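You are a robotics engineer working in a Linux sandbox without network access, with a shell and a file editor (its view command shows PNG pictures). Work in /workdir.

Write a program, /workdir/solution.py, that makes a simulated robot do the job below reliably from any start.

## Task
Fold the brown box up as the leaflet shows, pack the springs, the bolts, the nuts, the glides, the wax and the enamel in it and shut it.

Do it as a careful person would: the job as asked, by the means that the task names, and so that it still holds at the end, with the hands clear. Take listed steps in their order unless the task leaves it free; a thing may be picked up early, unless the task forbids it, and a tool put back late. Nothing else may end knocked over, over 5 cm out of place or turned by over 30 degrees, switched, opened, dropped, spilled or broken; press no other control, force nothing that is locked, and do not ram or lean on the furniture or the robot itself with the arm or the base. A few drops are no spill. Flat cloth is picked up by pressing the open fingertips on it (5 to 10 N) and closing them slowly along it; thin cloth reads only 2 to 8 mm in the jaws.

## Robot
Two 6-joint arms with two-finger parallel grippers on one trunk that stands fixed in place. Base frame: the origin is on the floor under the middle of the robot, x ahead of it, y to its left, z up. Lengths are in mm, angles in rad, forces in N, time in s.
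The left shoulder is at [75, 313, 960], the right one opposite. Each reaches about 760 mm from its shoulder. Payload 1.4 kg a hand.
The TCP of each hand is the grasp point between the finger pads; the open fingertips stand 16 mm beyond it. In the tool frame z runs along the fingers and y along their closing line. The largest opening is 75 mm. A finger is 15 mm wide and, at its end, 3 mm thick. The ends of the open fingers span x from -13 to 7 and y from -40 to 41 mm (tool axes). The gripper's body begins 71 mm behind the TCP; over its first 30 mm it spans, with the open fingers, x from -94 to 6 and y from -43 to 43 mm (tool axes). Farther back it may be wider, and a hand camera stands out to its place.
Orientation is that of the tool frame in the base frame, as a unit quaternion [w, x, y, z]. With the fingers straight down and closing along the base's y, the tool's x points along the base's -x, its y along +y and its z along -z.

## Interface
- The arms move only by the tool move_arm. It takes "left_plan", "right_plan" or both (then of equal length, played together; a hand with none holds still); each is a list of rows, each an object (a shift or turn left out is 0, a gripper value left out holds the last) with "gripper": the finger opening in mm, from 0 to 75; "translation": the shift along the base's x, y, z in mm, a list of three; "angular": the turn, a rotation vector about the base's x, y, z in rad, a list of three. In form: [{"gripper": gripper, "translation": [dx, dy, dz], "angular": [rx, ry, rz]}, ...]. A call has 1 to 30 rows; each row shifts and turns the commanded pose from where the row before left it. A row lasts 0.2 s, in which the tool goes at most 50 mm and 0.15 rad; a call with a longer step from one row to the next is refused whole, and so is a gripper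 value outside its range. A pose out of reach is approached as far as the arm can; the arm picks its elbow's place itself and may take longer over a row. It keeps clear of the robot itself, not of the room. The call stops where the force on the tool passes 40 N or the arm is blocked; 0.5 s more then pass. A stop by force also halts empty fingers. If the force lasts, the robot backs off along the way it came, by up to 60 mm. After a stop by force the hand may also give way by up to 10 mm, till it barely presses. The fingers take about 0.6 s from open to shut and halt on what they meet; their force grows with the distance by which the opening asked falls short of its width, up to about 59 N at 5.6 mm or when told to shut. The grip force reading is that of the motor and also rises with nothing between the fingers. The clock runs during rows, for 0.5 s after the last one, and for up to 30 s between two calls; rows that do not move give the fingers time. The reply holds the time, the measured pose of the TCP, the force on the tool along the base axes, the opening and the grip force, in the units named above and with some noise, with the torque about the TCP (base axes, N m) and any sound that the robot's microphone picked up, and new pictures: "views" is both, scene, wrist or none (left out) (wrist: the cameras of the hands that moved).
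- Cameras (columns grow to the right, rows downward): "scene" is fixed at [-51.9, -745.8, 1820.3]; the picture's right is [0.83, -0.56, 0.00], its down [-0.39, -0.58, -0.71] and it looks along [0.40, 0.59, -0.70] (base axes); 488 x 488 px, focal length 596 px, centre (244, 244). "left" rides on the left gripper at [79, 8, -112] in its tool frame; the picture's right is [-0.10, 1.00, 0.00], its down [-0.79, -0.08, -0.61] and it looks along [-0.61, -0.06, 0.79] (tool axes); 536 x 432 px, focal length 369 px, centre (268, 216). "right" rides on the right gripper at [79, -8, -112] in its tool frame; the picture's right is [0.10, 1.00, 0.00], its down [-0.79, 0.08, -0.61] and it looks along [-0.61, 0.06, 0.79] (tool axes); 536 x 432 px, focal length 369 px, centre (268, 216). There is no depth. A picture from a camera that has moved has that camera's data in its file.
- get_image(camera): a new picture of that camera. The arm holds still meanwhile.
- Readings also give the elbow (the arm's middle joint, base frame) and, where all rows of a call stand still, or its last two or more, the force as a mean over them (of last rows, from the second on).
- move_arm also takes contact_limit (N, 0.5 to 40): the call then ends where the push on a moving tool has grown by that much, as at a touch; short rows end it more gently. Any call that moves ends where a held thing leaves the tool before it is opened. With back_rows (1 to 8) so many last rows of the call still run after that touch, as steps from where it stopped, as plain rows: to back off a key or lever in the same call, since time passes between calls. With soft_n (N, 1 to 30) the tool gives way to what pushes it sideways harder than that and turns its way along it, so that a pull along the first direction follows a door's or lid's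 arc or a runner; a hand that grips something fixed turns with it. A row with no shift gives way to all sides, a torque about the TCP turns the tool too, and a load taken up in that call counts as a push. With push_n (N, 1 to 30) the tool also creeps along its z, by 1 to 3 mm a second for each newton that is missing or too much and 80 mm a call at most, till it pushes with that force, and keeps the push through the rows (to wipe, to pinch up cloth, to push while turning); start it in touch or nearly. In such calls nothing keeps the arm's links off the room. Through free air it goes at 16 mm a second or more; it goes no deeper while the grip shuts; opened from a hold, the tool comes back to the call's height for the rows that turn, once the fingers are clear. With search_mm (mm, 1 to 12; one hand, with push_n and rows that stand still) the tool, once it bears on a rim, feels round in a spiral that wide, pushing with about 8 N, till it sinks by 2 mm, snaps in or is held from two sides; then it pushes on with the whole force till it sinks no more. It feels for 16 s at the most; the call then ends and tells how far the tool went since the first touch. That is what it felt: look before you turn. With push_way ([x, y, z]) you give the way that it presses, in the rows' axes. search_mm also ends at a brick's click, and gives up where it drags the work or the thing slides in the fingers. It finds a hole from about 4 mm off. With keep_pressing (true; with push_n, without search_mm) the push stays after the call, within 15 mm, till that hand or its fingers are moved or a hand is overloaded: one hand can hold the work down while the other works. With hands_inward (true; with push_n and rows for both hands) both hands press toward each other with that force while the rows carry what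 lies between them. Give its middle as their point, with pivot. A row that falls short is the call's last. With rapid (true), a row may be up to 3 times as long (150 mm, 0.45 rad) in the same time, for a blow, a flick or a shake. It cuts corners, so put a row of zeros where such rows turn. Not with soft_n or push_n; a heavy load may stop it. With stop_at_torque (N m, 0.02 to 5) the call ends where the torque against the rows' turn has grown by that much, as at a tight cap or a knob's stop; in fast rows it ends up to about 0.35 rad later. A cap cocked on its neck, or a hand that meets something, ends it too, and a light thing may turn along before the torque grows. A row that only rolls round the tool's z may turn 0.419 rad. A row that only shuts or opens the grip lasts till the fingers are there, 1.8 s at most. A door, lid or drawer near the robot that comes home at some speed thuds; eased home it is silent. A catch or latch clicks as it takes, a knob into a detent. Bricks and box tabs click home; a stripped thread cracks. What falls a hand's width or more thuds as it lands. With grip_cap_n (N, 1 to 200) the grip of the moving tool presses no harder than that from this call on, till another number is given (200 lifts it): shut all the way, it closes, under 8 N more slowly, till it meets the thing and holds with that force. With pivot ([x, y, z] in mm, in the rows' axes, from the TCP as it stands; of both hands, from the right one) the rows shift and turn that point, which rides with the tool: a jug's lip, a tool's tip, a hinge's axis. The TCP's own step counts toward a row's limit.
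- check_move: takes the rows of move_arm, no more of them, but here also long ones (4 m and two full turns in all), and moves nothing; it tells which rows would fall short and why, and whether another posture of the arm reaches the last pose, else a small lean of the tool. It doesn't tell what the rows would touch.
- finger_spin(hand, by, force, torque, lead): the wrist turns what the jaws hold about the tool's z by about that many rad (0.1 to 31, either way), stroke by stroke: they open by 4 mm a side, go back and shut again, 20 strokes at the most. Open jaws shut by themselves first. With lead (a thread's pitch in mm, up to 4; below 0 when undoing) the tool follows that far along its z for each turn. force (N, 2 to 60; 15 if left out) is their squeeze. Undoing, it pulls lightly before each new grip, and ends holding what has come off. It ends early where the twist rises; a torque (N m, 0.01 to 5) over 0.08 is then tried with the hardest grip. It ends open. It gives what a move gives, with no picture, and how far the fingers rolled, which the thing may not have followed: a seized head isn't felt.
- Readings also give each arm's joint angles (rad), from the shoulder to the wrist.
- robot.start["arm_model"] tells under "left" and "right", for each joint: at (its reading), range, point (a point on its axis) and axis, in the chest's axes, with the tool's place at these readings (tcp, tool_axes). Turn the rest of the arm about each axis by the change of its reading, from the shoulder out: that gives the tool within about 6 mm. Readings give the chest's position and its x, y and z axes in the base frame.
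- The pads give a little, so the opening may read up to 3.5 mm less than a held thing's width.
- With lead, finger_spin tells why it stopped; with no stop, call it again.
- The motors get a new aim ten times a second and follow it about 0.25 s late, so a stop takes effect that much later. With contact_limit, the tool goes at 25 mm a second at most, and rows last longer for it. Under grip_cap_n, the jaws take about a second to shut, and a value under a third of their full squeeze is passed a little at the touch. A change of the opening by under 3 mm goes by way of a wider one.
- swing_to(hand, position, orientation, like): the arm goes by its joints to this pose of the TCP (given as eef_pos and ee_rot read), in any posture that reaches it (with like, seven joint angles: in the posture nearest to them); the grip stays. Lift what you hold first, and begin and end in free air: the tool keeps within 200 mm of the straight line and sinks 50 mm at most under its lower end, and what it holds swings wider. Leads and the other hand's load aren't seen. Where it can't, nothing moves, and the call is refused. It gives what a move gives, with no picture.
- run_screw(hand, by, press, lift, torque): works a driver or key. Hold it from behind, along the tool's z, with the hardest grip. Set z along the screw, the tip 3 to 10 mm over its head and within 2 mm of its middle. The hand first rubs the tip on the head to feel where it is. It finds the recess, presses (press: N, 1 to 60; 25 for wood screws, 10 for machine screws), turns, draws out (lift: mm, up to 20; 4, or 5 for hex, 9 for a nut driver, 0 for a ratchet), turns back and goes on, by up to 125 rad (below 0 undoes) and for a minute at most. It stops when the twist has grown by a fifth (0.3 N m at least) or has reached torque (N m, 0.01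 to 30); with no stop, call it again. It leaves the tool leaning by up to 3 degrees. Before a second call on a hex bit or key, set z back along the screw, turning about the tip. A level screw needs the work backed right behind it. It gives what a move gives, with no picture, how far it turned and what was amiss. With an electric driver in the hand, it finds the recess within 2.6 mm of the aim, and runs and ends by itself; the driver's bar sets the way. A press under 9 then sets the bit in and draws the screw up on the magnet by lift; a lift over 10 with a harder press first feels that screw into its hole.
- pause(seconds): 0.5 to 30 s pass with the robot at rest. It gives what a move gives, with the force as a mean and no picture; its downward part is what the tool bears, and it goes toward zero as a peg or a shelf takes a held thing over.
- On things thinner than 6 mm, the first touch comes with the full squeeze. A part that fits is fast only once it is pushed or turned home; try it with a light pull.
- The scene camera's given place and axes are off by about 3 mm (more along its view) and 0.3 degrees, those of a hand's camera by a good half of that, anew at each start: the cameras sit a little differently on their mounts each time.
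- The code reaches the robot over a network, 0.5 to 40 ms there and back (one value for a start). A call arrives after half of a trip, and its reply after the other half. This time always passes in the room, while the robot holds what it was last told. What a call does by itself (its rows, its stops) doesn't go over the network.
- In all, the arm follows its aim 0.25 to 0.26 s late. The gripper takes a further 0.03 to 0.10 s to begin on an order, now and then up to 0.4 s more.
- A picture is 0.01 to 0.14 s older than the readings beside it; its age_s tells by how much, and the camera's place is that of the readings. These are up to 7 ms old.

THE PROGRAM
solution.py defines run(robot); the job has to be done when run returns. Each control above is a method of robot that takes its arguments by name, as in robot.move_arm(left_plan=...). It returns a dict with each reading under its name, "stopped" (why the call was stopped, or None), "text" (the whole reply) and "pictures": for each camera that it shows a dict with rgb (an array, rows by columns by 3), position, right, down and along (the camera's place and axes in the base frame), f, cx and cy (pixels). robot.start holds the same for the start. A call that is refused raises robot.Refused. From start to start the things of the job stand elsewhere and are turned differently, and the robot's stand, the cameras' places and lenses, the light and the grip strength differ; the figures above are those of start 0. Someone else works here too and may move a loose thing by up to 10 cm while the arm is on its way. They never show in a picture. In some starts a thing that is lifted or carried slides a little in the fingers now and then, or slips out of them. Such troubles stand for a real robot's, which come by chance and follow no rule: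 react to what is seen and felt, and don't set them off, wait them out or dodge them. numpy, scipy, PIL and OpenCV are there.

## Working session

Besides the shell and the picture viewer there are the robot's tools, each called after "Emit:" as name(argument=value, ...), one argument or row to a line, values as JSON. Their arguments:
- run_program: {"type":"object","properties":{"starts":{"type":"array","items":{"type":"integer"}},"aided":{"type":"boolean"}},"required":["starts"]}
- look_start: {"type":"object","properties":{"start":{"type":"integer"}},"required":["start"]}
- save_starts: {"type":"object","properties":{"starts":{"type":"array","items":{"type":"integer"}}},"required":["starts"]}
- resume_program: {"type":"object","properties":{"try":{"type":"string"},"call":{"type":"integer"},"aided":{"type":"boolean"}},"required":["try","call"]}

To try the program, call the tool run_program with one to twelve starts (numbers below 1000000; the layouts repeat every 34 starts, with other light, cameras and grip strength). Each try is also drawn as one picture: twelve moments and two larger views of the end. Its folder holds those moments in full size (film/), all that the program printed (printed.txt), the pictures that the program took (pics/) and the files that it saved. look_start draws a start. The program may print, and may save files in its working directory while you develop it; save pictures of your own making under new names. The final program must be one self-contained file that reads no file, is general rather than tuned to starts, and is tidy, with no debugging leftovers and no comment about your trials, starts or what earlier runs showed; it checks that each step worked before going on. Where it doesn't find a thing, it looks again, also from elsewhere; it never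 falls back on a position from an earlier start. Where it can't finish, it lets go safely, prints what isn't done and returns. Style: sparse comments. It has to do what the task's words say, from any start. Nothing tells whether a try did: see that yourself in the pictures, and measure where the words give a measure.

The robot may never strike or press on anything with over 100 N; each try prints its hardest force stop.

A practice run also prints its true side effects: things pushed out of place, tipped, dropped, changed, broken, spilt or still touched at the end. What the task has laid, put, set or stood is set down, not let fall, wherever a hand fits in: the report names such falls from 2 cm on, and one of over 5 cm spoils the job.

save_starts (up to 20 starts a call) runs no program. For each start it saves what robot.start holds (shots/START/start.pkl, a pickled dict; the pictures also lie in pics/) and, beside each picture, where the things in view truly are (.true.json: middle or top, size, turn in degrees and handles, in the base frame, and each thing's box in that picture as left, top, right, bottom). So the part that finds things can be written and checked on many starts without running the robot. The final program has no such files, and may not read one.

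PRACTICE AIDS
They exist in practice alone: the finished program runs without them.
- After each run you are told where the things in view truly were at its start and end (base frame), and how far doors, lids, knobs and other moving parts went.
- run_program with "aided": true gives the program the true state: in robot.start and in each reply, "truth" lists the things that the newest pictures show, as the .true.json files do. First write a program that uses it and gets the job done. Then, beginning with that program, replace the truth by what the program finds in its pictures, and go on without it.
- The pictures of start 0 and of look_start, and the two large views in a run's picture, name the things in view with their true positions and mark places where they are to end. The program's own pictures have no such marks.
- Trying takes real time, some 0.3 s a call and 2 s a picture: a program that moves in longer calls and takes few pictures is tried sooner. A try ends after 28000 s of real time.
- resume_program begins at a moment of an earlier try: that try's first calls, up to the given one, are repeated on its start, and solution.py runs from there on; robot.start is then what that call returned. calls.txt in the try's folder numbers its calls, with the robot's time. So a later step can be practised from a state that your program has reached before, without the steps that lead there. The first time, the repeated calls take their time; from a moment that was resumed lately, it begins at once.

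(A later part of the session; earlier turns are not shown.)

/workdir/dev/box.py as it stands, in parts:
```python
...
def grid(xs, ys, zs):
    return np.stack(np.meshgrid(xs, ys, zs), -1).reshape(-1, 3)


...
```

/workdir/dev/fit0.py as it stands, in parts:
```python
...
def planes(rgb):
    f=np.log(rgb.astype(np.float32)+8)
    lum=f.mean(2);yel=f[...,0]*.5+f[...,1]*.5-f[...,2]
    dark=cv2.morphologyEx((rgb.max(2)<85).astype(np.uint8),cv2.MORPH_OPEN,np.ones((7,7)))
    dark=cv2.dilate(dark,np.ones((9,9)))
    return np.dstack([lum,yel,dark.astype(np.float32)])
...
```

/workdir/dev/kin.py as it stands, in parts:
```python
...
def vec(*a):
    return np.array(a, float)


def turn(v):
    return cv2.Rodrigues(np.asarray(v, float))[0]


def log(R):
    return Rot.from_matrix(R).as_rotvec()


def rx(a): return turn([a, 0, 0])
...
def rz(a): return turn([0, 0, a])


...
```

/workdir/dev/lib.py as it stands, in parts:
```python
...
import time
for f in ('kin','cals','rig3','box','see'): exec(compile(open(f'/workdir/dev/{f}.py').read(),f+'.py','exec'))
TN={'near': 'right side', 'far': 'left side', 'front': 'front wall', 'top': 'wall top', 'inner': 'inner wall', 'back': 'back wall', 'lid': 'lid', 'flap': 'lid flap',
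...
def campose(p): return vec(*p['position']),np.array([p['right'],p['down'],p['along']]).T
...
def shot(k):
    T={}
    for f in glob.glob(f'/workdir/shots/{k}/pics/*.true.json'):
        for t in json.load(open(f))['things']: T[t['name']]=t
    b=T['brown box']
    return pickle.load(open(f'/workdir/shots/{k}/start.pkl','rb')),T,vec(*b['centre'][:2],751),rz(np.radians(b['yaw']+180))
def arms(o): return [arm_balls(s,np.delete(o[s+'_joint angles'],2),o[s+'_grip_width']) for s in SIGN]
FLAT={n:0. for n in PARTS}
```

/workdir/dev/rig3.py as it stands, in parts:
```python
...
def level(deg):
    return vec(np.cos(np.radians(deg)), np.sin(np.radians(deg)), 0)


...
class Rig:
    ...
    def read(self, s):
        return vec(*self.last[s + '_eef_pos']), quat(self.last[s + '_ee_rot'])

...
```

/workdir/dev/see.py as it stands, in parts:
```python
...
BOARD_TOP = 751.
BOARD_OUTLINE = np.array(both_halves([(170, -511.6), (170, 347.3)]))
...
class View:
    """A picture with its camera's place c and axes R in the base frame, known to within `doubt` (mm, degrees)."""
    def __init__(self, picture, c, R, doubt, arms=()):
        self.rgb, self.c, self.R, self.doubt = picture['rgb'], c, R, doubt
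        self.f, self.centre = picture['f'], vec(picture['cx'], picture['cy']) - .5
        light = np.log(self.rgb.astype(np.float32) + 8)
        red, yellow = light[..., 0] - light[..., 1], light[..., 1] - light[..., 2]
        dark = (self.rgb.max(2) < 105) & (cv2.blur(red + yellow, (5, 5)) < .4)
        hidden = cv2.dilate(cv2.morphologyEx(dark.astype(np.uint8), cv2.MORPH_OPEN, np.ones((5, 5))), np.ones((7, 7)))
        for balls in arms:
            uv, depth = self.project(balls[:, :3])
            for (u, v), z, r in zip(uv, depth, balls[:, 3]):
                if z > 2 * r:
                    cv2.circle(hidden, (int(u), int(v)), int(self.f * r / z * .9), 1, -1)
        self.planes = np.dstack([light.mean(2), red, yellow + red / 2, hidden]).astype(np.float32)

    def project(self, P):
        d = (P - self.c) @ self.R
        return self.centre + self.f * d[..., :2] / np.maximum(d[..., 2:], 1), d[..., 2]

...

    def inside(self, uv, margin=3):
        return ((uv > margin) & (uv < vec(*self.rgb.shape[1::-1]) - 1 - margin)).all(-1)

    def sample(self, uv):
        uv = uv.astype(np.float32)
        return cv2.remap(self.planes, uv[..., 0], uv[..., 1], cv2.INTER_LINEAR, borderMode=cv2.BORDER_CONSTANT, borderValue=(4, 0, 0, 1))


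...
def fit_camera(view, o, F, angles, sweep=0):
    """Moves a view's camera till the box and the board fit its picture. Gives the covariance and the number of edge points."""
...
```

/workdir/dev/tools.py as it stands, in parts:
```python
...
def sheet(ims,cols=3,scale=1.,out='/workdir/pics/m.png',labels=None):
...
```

View /workdir/pics/m.png

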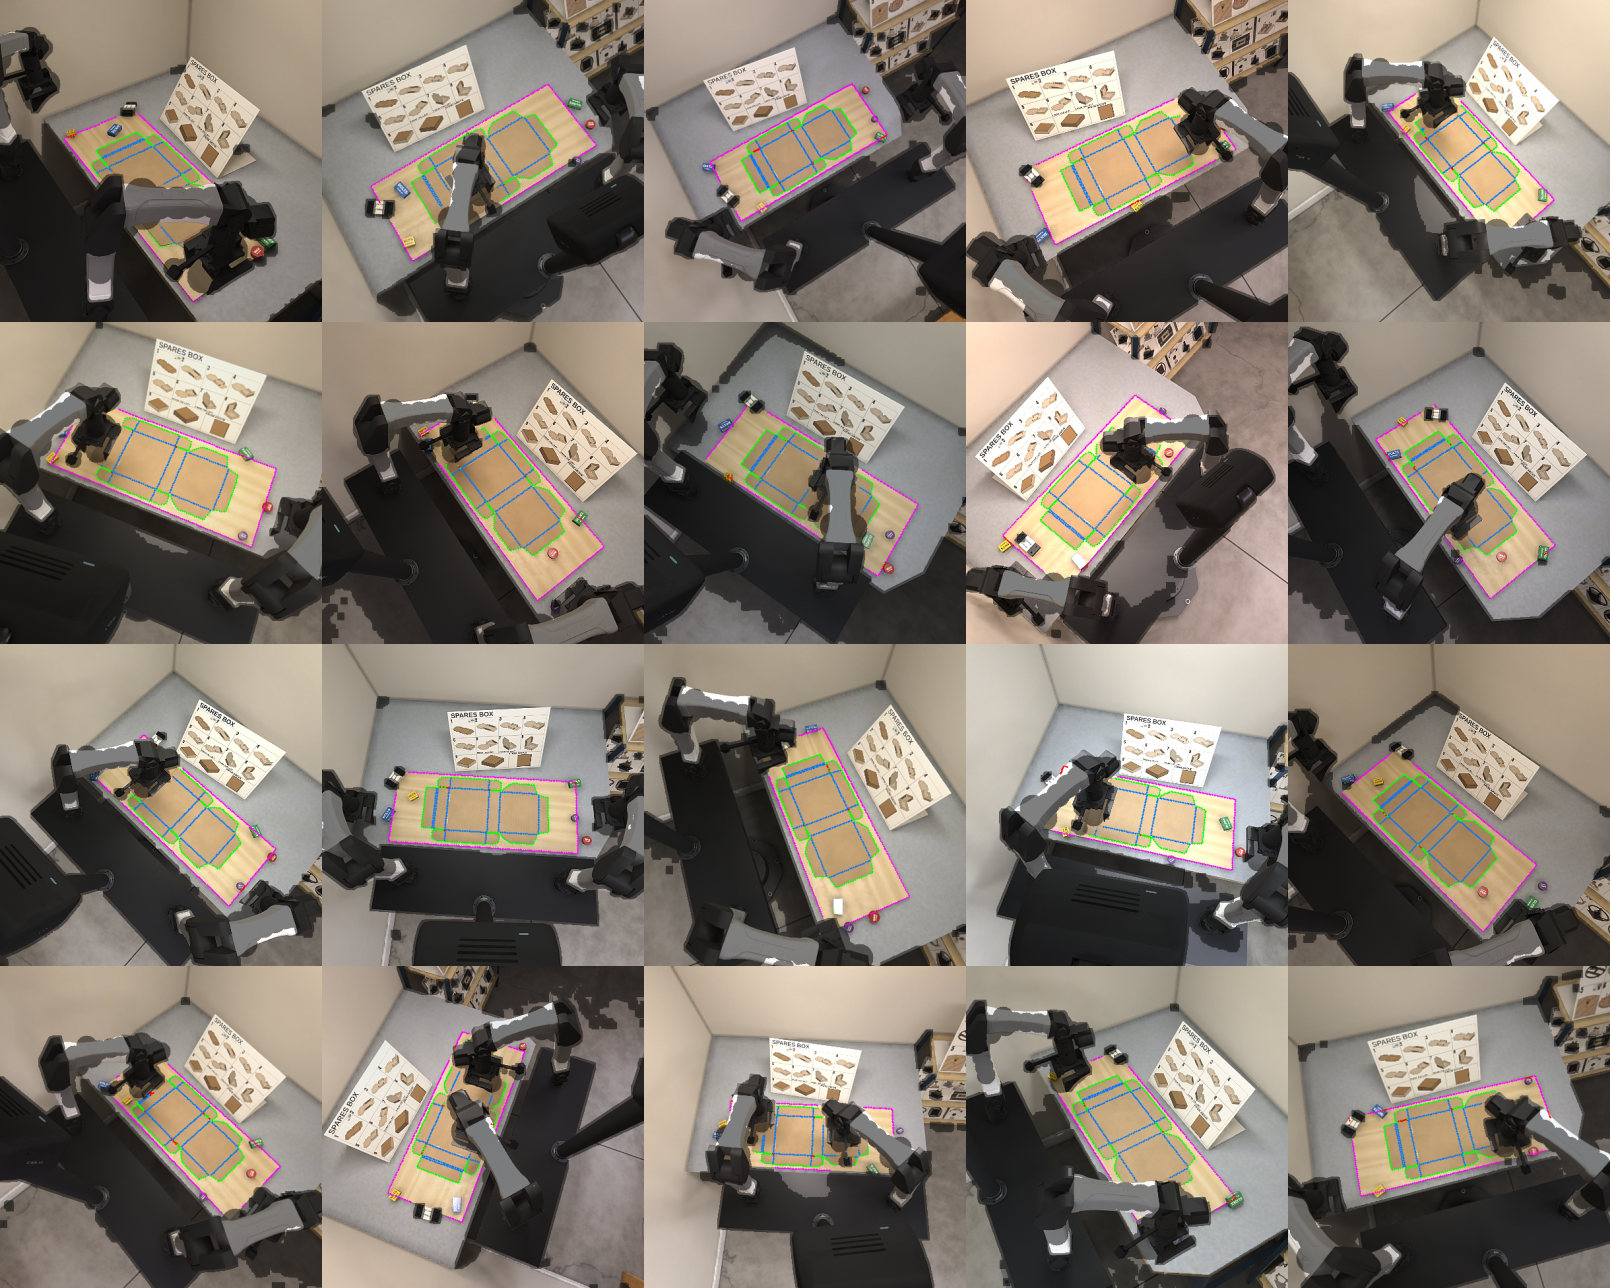

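```bash
cd /workdir/dev; python3 - <<'E'
s=open('see.py').read()
old=s[s.index("        light = np.log(self.rgb"):s.index("    def project(self, P):")]
new='''        light = np.log(self.rgb.astype(np.float32) + 8)
        red, yellow = [c - np.percentile(c[::4, ::4], 15) for c in (light[..., 0] - light[..., 1], light[..., 1] - light[..., 2])]
        self.tint = cv2.blur(np.dstack([red, yellow]), (3, 3))
        self.arms = np.zeros(red.shape, np.uint8)
        for balls in arms:
            uv, depth = self.project(balls[:, :3])
            for (u, v), z, r in zip(uv, depth, balls[:, 3]):
                if z > 2 * r:
                    cv2.circle(self.arms, (int(u), int(v)), int(self.f * r / z * .9), 1, -1)
        dark = (self.rgb.max(2) < 105) & (np.linalg.norm(self.tint, axis=2) < .3)
        hidden = cv2.dilate(cv2.morphologyEx(dark.astype(np.uint8), cv2.MORPH_OPEN, np.ones((5, 5))), np.ones((7, 7))) | self.arms
        self.planes = np.dstack([light.mean(2), red, yellow + red / 2, hidden]).astype(np.float32)

'''
s=s.replace(old,new)
s=s.replace('''    def inside(self, uv''','''    def on_level(self, uv, z):
        rays = np.c_[(uv - self.centre) / self.f, np.ones(len(uv))] @ self.R.T
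        return self.c + rays * (z - self.c[2]) / np.minimum(rays[:, 2:], -.05)

    def inside(self, uv''')
open('see.py','w').write(s)
E
cat > items.py <<'E'


ITEMS = {'springs': (100, 49, 16), 'bolts': (60, 36, 20), 'nuts': (42, 32, 19), 'glides': (56, 36, 20), 'wax': (40, 40, 19), 'enamel': (34, 34, 19)}
# bearing and least strength of each colour in the plane of log(R/G) and log(G/B)
HUES = {'bolts': (218, .3), 'nuts': (84, .75), 'glides': (145, .27), 'wax': (2, .45), 'enamel': (303, .27)}
COMPASS = np.array([level(a)[:2] for a in range(0, 360, 15)])


def is_round(name):
    return ITEMS[name][0] == ITEMS[name][1]


def item_skin(name):
    half = vec(*ITEMS[name]) / 2
    if is_round(name):
        return np.array([(*xy * k, z) for xy in COMPASS for k, z in ((1, 1), (1, -1), (.5, -1))]) * half
    return grid(np.linspace(-1, 1, 9), np.linspace(-1, 1, 5), (-1, 1)) * half


ITEM_SKIN = {name: item_skin(name) for name in ITEMS}


class Item:
    """An item with its middle c and axes R."""

    def __init__(self, name, c, R):
        self.name, self.c, self.R, self.half = name, c, R, vec(*ITEMS[name]) / 2

    def skin(self):
        return ITEM_SKIN[self.name] @ self.R.T + self.c

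    def into(self, o, F):
        return Item(self.name, F.T @ (self.c - o), F.T @ self.R)

    def out_of(self, o, F):
        return Item(self.name, F @ self.c + o, F @ self.R)

    def tilt(self):
        return np.degrees(np.arccos(min(1, abs(self.R[2, 2]))))

    def gaps(self, points):
        P = abs((points - self.c) @ self.R)
        if is_round(self.name):
            P[:, 0], P[:, 1] = np.hypot(P[:, 0], P[:, 1]), 0
        P -= self.half
        return np.linalg.norm(np.maximum(P, 0), axis=1) + np.minimum(P.max(1), 0)


def ground(P, board, slope=3):
    """The height of the table or the board under points of the base frame."""
    o, F = board
    xy = ((P - o) @ F)[:, :2]
    outside = np.maximum(BOARD_OUTLINE.min(0) - xy, xy - BOARD_OUTLINE.max(0)).max(1)
    return BOARD_TOP - np.clip(outside * slope, 0, 11)


def item_mask(view, name):
    if name in HUES:
        bearing, least = HUES[name]
        along, across = [view.tint @ level(bearing + k)[:2] for k in (0, 90)]
        return (along > least) & (abs(across) < along * (.2 if name == 'nuts' else .45))
    light = view.planes[..., 0]
    return (light < np.percentile(light[::4, ::4], 75) - .85) & (view.tint.sum(2) < .25)


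def outlines(view, name, board):
    """Where a picture shows the item's colour in about its size: (place, picture outline, share of the expected area)."""
    length, width, height = ITEMS[name]
    mask = cv2.morphologyEx(item_mask(view, name).astype(np.uint8), cv2.MORPH_OPEN, np.ones((3, 3)))
    blobs = []
    for contour in cv2.findContours(mask, cv2.RETR_EXTERNAL, cv2.CHAIN_APPROX_NONE)[0]:
        uv = contour[:, 0]
        P = view.on_level(uv, BOARD_TOP + 8)
        x, y, _ = (P.mean(0) - board[0]) @ board[1]
        if 10 < np.ptp(P, axis=0).max() < length * 1.5 + 25 and -260 < x < 330 and -760 < y < 560 and not view.arms[uv[:, 1], uv[:, 0]].mean() > .4:
            blobs.append((P.mean(0), uv))
    found = []
    for place, _ in blobs:
        uv = np.concatenate([b for p, b in blobs if np.linalg.norm(p - place) < length * .9])
        hull = cv2.convexHull(view.on_level(uv, BOARD_TOP + 8)[:, :2].astype(np.float32))
        moments = cv2.moments(hull)
        place = vec(moments['m10'], moments['m01'], (BOARD_TOP + 8) * moments['m00']) / max(moments['m00'], 1)
        slant = np.linalg.norm((view.c - place)[:2]) / (view.c - place)[2]
        share = moments['m00'] / (length * width * (.79 if is_round(name) else 1) + slant * height * (length + width) / 2)
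        if .55 < share < 1.5 and (name in HUES or labelled(view, place, uv)):
            found.append((place, uv, share))
    return found


def labelled(view, place, uv):
    """Whether the middle of a dark outline is light, as the springs' label is."""
    middle = view.sample(view.project(place + grid((-12, 0, 12), (-12, 0, 12), (6,)))[0][None])[0]
    return np.median(middle[:, 0]) > np.median(view.planes[uv[:, 1], uv[:, 0], 0]) + .5 and np.median(middle[:, 2]) < .35


def fit_item(name, sightings, board):
    """The pose whose silhouettes match (view, outline) pairs best, and the mismatch in mm."""
    bounds = []
    for view, uv in sightings:
        reach = uv @ COMPASS.T
        rim = uv[reach.argmax(0)]
        hidden = view.sample((rim + COMPASS)[None])[0, :, 3] > .5
        scale = np.linalg.norm(view.c - view.on_level(rim, BOARD_TOP).mean(0)) / view.f
        bounds.append((view, reach.max(0) + .3, (view.inside(rim) & ~(hidden & (name in HUES))) / (.8 + .8 / scale), scale))
    view, uv = sightings[-1]
    (x, y), (a, b), yaw = cv2.minAreaRect(view.on_level(uv, BOARD_TOP + 8)[:, :2].astype(np.float32))
    heading = rz(np.radians(yaw + 90 * (a < b)))

    def misses(p, R0):
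        R = turn(p[3:] / 40) @ R0
        skin = ITEM_SKIN[name] @ R.T + p[:3] + (x, y, BOARD_TOP + 8)
        out = [((v.project(skin)[0] @ COMPASS.T).max(0) - seen) * weight for v, seen, weight, _ in bounds]
        return np.r_[np.concatenate(out), (skin[:, 2] - ground(skin, board) - 1).min() / 1.5, p[3:] / (8, 8, 60)]
    starts = [(0, heading), (0, heading @ rz(np.pi / 2))] if not is_round(name) else [(0, heading)]
    starts += [(4, heading @ rx(np.pi / 2))] + [(2, heading @ rz(np.radians(k)) @ rx(.45)) for k in (0, 90, 180, 270) if is_round(name) or k % 180 == 0]
    fits = [(least_squares(misses, np.zeros(6), args=(R0,), loss='soft_l1', max_nfev=15, diff_step=None, x_scale=3), price, R0) for price, R0 in starts]
    fit, _, R0 = min(fits, key=lambda f: f[0].cost + f[1])
    used = sum((weight > 0).sum() for _, _, weight, _ in bounds)
    return Item(name, fit.x[:3] + (x, y, BOARD_TOP + 8), turn(fit.x[3:] / 40) @ R0), fit.cost / max(used - 6, .1)
E
sed -i "s/'box','see')/'box','see','items')/" lib.py
cat > t17.py <<'E'
from lib import *
ims=[]
for k in range(20):
    S,T,O,F=shot(k);p=S['pictures']['scene'];t=time.time()
    v=View(p,*campose(p),(3,.3),arms(S));fit_camera(v,O,F,FLAT,1.5);out=[];im=v.rgb.copy()
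    for name in ITEMS:
        if name not in T: continue
        c=vec(*T[name]['centre']);f=outlines(v,name,(O,F));uv=v.project(c)[0].astype(int)
        hid=v.arms[uv[1],uv[0]] if v.inside(uv) else 2
        out.append(f"{name[:3]}{'(h)' if hid else ''} "+','.join(sorted({f'{np.linalg.norm((p-c)[:2]):.0f}/{s:.2f}' for p,_,s in f})))
        for _,u,_ in f: cv2.polylines(im,[cv2.convexHull(u)],True,(0,255,255))
    print(k,' | '.join(out),f'{time.time()-t:.1f}');ims.append(im)
sheet(ims,5,.66)
E
python3 t17.py
```

```text
0 spr 3/0.58 | bol 4/0.56 | nut  | gli 6/0.59 | wax 4/0.78 | ena(h)  0.3
1 spr 0/0.85 | bol  | nut  | gli 4/0.88 | wax 4/0.73 | ena 1/0.61 0.2
2 spr  | bol  | nut  | gli 4/0.72 | wax  | ena  0.2
3 spr  | bol 9/0.68 | nut 1/0.70 | gli(h)  | wax  | ena(h)  0.3
4 spr  | bol  | nut 4/0.69 | gli 4/0.71 | wax(h)  | ena(h)  0.2
5 spr(h)  | bol  | nut 3/0.72 | gli 4/0.74 | wax 1/0.74 | ena  0.2
6 spr(h)  | bol(h)  | nut 4/0.68 | gli 5/0.82 | wax  | ena  0.2
7 spr 4/0.82 | bol 5/0.66 | nut 5/0.66 | gli  | wax 5/0.77 | ena  0.2
8 spr 1043/0.55 | bol  | nut 6/0.78 | wax 8/0.55 | ena  0.2
9 spr 6/0.71,966/1.08 | bol 4/0.68 | nut 4/0.81 | gli 4/0.88 | wax  | ena 4/0.77 0.2
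10 spr  | bol(h)  | nut(h)  | gli 4/0.82 | wax 1/0.68 | ena  0.2
11 spr 1/0.76 | bol 3/0.64 | nut 1/0.79 | gli 4/0.89 | wax 3/0.79 | ena 5/0.61 0.2
12 spr(h)  | bol  | nut(h)  | gli  | wax 3/0.83 | ena 1/0.76 0.2
13 spr  | bol(h)  | nut 3/0.67 | gli 5/0.80 | wax 3/0.81 | ena  0.2
14 spr 2/0.80 | bol 5/0.66 | nut 1/0.84 | gli 6/0.79 | wax  | ena 3/0.73 0.2
15 spr(h)  | bol  | nut 2/0.68 | gli 5/0.78 | wax 2/0.65 | ena  0.2
16 spr 1/0.81 | bol  | nut 3/0.72 | gli(h)  | wax  | ena  0.2
17 spr(h) 1027/1.22 | bol(h)  | nut  | gli  | wax(h)  | ena  0.2
18 spr 5/0.81 | bol(h)  | nut(h)  | gli 5/0.91 | wax(h)  | ena(h)  0.2
19 spr 1/0.76 | bol  | nut  | gli(h)  | wax 2/0.62 | ena  0.2
```

```bash
cd /workdir/dev; cat > t18.py <<'E'
from lib import *
rows={n:[] for n in ITEMS};plot=np.full((700,700,3),255,np.uint8);col={'springs':(0,0,0),'bolts':(0,0,255),'nuts':(200,180,0),'glides':(0,160,0),'wax':(255,0,0),'enamel':(160,0,200)}
for k in range(20):
    S,T,O,F=shot(k);p=S['pictures']['scene']
    v=View(p,*campose(p),(3,.3),arms(S));fit_camera(v,O,F,FLAT,1.5)
    for t in v.tint[::5,::5].reshape(-1,2)[np.random.default_rng(0).integers(0,9000,600)]: cv2.circle(plot,(int(350+t[0]*200),int(350-t[1]*200)),1,(200,200,200))
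    for name in ITEMS:
        u,w=v.project(vec(*T[name]['centre']))[0].astype(int).clip(0,480) if name in T else (0,0);r=28 if name=='springs' else 20
        cut=lambda a:cv2.resize(np.pad(a,((40,40),(40,40),(0,0)))[w+40-r:w+40+r,u+40-r:u+40+r],(80,80),interpolation=cv2.INTER_NEAREST)
        rows[name].append(np.vstack([cut(v.rgb),cut(np.dstack([item_mask(v,name).astype(np.uint8)*255]*3))]))
        if not v.arms[w,u] and name!='springs':
            for t in v.tint[w-4:w+5:2,u-4:u+5:2].reshape(-1,2): cv2.circle(plot,(int(350+t[0]*200),int(350-t[1]*200)),1,col[name])
for r in (.25,.5,1): cv2.circle(plot,(350,350),int(r*200),(0,0,0))
W=np.vstack([np.hstack(r) for r in rows.values()]);W=np.vstack([W,np.pad(plot,((0,0),(0,900),(0,0)))])
cv2.imwrite('/workdir/pics/m.png',W[...,::-1])
E
python3 t18.py
```

```text
(no output)
```

View /workdir/pics/m.png

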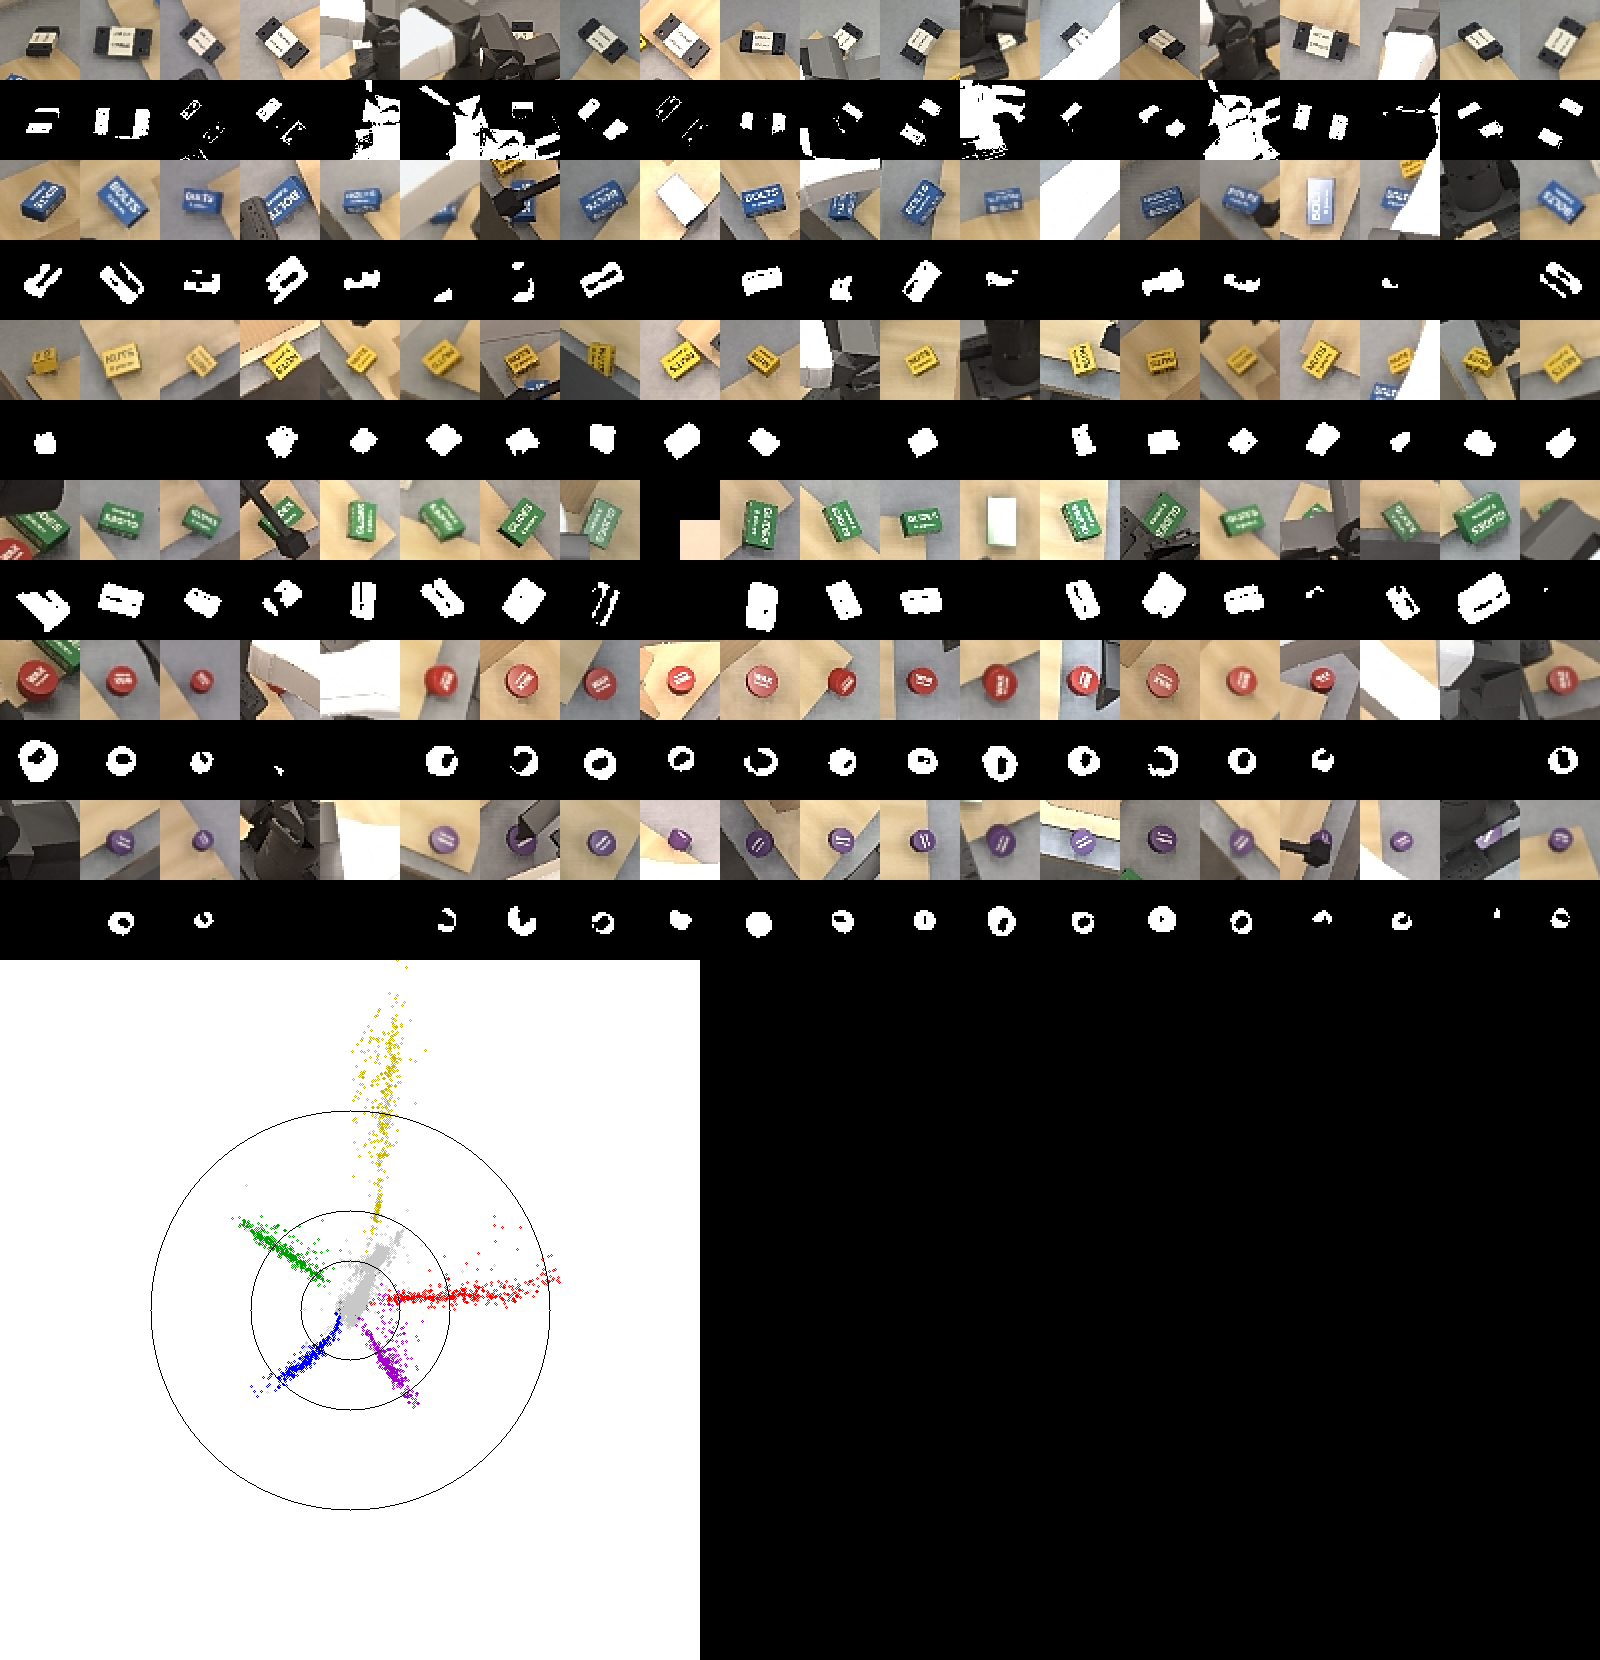

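```bash
cd /workdir/dev; python3 - <<'E'
s=open('items.py').read()
s=s.replace("HUES = {'bolts': (218, .3), 'nuts': (84, .75), 'glides': (145, .27), 'wax': (2, .45), 'enamel': (303, .27)}",
"HUES = {'bolts': (228, .18, .5), 'nuts': (84, .5, .17), 'glides': (138, .17, .55), 'wax': (6, .28, .35), 'enamel': (306, .15, .55)}")
s=s.replace("# bearing and least strength of each colour","# bearing, least strength and spread of each colour")
a=s.index("def item_mask");b=s.index("def outlines")
s=s[:a]+'''def item_mask(view, name):
    if name in HUES:
        bearing, least, spread = HUES[name]
        along, across = [view.tint @ level(bearing + k)[:2].astype(np.float32) for k in (0, 90)]
        mask = (along > least) & (abs(across) < along * spread)
    else:
        size = 2 * int(26 * view.f / (view.c[2] - BOARD_TOP)) + 1
        light = view.planes[..., 0].copy()
        mask = (cv2.morphologyEx(light, cv2.MORPH_BLACKHAT, np.ones((size, size))) > .45) & (view.tint.sum(2) < .25) & (light < np.percentile(light[::4, ::4], 75) - .5)
    mask = cv2.morphologyEx(mask.astype(np.uint8), cv2.MORPH_CLOSE, np.ones((3, 3)))
    return cv2.morphologyEx(mask, cv2.MORPH_OPEN, np.ones((3, 3)))


'''+s[b:]
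s=s.replace("    mask = cv2.morphologyEx(item_mask(view, name).astype(np.uint8), cv2.MORPH_OPEN, np.ones((3, 3)))\n","")
s=s.replace("cv2.findContours(mask,","cv2.findContours(item_mask(view, name),")
s=s.replace(".55 < share",".5 < share")
open('items.py','w').write(s)
E
python3 t17.py; python3 - <<'E'
exec(open('/workdir/dev/lib.py').read())
for k in range(20):
    S,T,O,F=shot(k);t=T.get('box leaflet')
    if t: print(k,F.T@(vec(*t['centre'])-O),vec(*t['centre'])-O,t['size'],t['yaw'],t['tilt'],[n for n in T if 'brown' not in n and n not in ITEMS])
E
```

```text
0 spr 5/0.64 | bol 6/0.72,992/0.76 | nut 3/0.59 | gli 6/0.67 | wax 3/0.83 | ena(h)  0.4
1 spr 1063/0.99,1082/1.41,1102/0.60,3/0.99 | bol 3/0.79 | nut  | gli 4/1.01 | wax 4/0.87 | ena 1/0.82 0.4
2 spr 0/0.88,127/1.21,13/1.30,149/0.66,86/1.48 | bol 0/0.85 | nut  | gli 3/0.94 | wax 5/0.84 | ena 5/0.66 0.3
3 spr 1/0.83 | bol 7/0.82 | nut 0/1.00 | gli(h)  | wax  | ena(h)  0.4
4 spr  | bol 4/0.78 | nut 3/0.92 | gli 3/0.84 | wax(h)  | ena(h)  0.3
5 spr(h)  | bol  | nut 3/0.85 | gli 4/0.91 | wax 2/0.84 | ena 4/0.65 0.3
6 spr(h)  | bol(h)  | nut 6/0.77 | gli 4/0.95 | wax 4/0.71 | ena  0.2
7 spr 4/0.88 | bol 3/0.89 | nut 5/0.82 | gli 1/0.82 | wax 6/0.88 | ena 2/0.71 0.3
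8 spr 4/0.82 | bol  | nut 6/0.97 | wax 8/0.64 | ena 4/0.71 0.3
9 spr 7/0.78 | bol 4/0.85 | nut 3/0.90 | gli 4/0.99 | wax 2/0.88 | ena 4/0.96 0.2
10 spr  | bol(h)  | nut(h)  | gli 5/0.92 | wax 2/0.81 | ena 4/0.72 0.2
11 spr 5/0.95 | bol 0/0.99 | nut 1/1.00 | gli 4/0.97 | wax 3/0.95 | ena 5/0.71 0.2
12 spr(h) 1044/0.75 | bol 5/0.63 | nut(h)  | gli  | wax 3/0.90 | ena 1/0.91 0.2
13 spr  | bol(h)  | nut 3/0.89 | gli 5/0.91 | wax 3/0.96 | ena 0/0.88 0.2
14 spr 3/0.87 | bol 4/0.95 | nut 3/0.92 | gli 6/0.88 | wax 4/0.82 | ena 3/0.95 0.4
15 spr(h)  | bol 3/0.81 | nut 3/0.83 | gli 5/0.92 | wax 3/0.69 | ena 1/0.82 0.4
16 spr 0/0.86 | bol  | nut 4/0.97 | gli(h)  | wax 4/0.78 | ena  0.4
17 spr(h)  | bol(h)  | nut 3/0.55 | gli 2/0.86 | wax(h)  | ena 4/0.85 0.3
18 spr 5/0.85 | bol(h)  | nut(h)  | gli 5/1.03 | wax(h)  | ena(h)  0.4
19 spr 1031/1.07,3/0.87 | bol 3/0.86 | nut 1/0.87 | gli(h)  | wax 3/0.84 | ena 6/0.63 0.4
```

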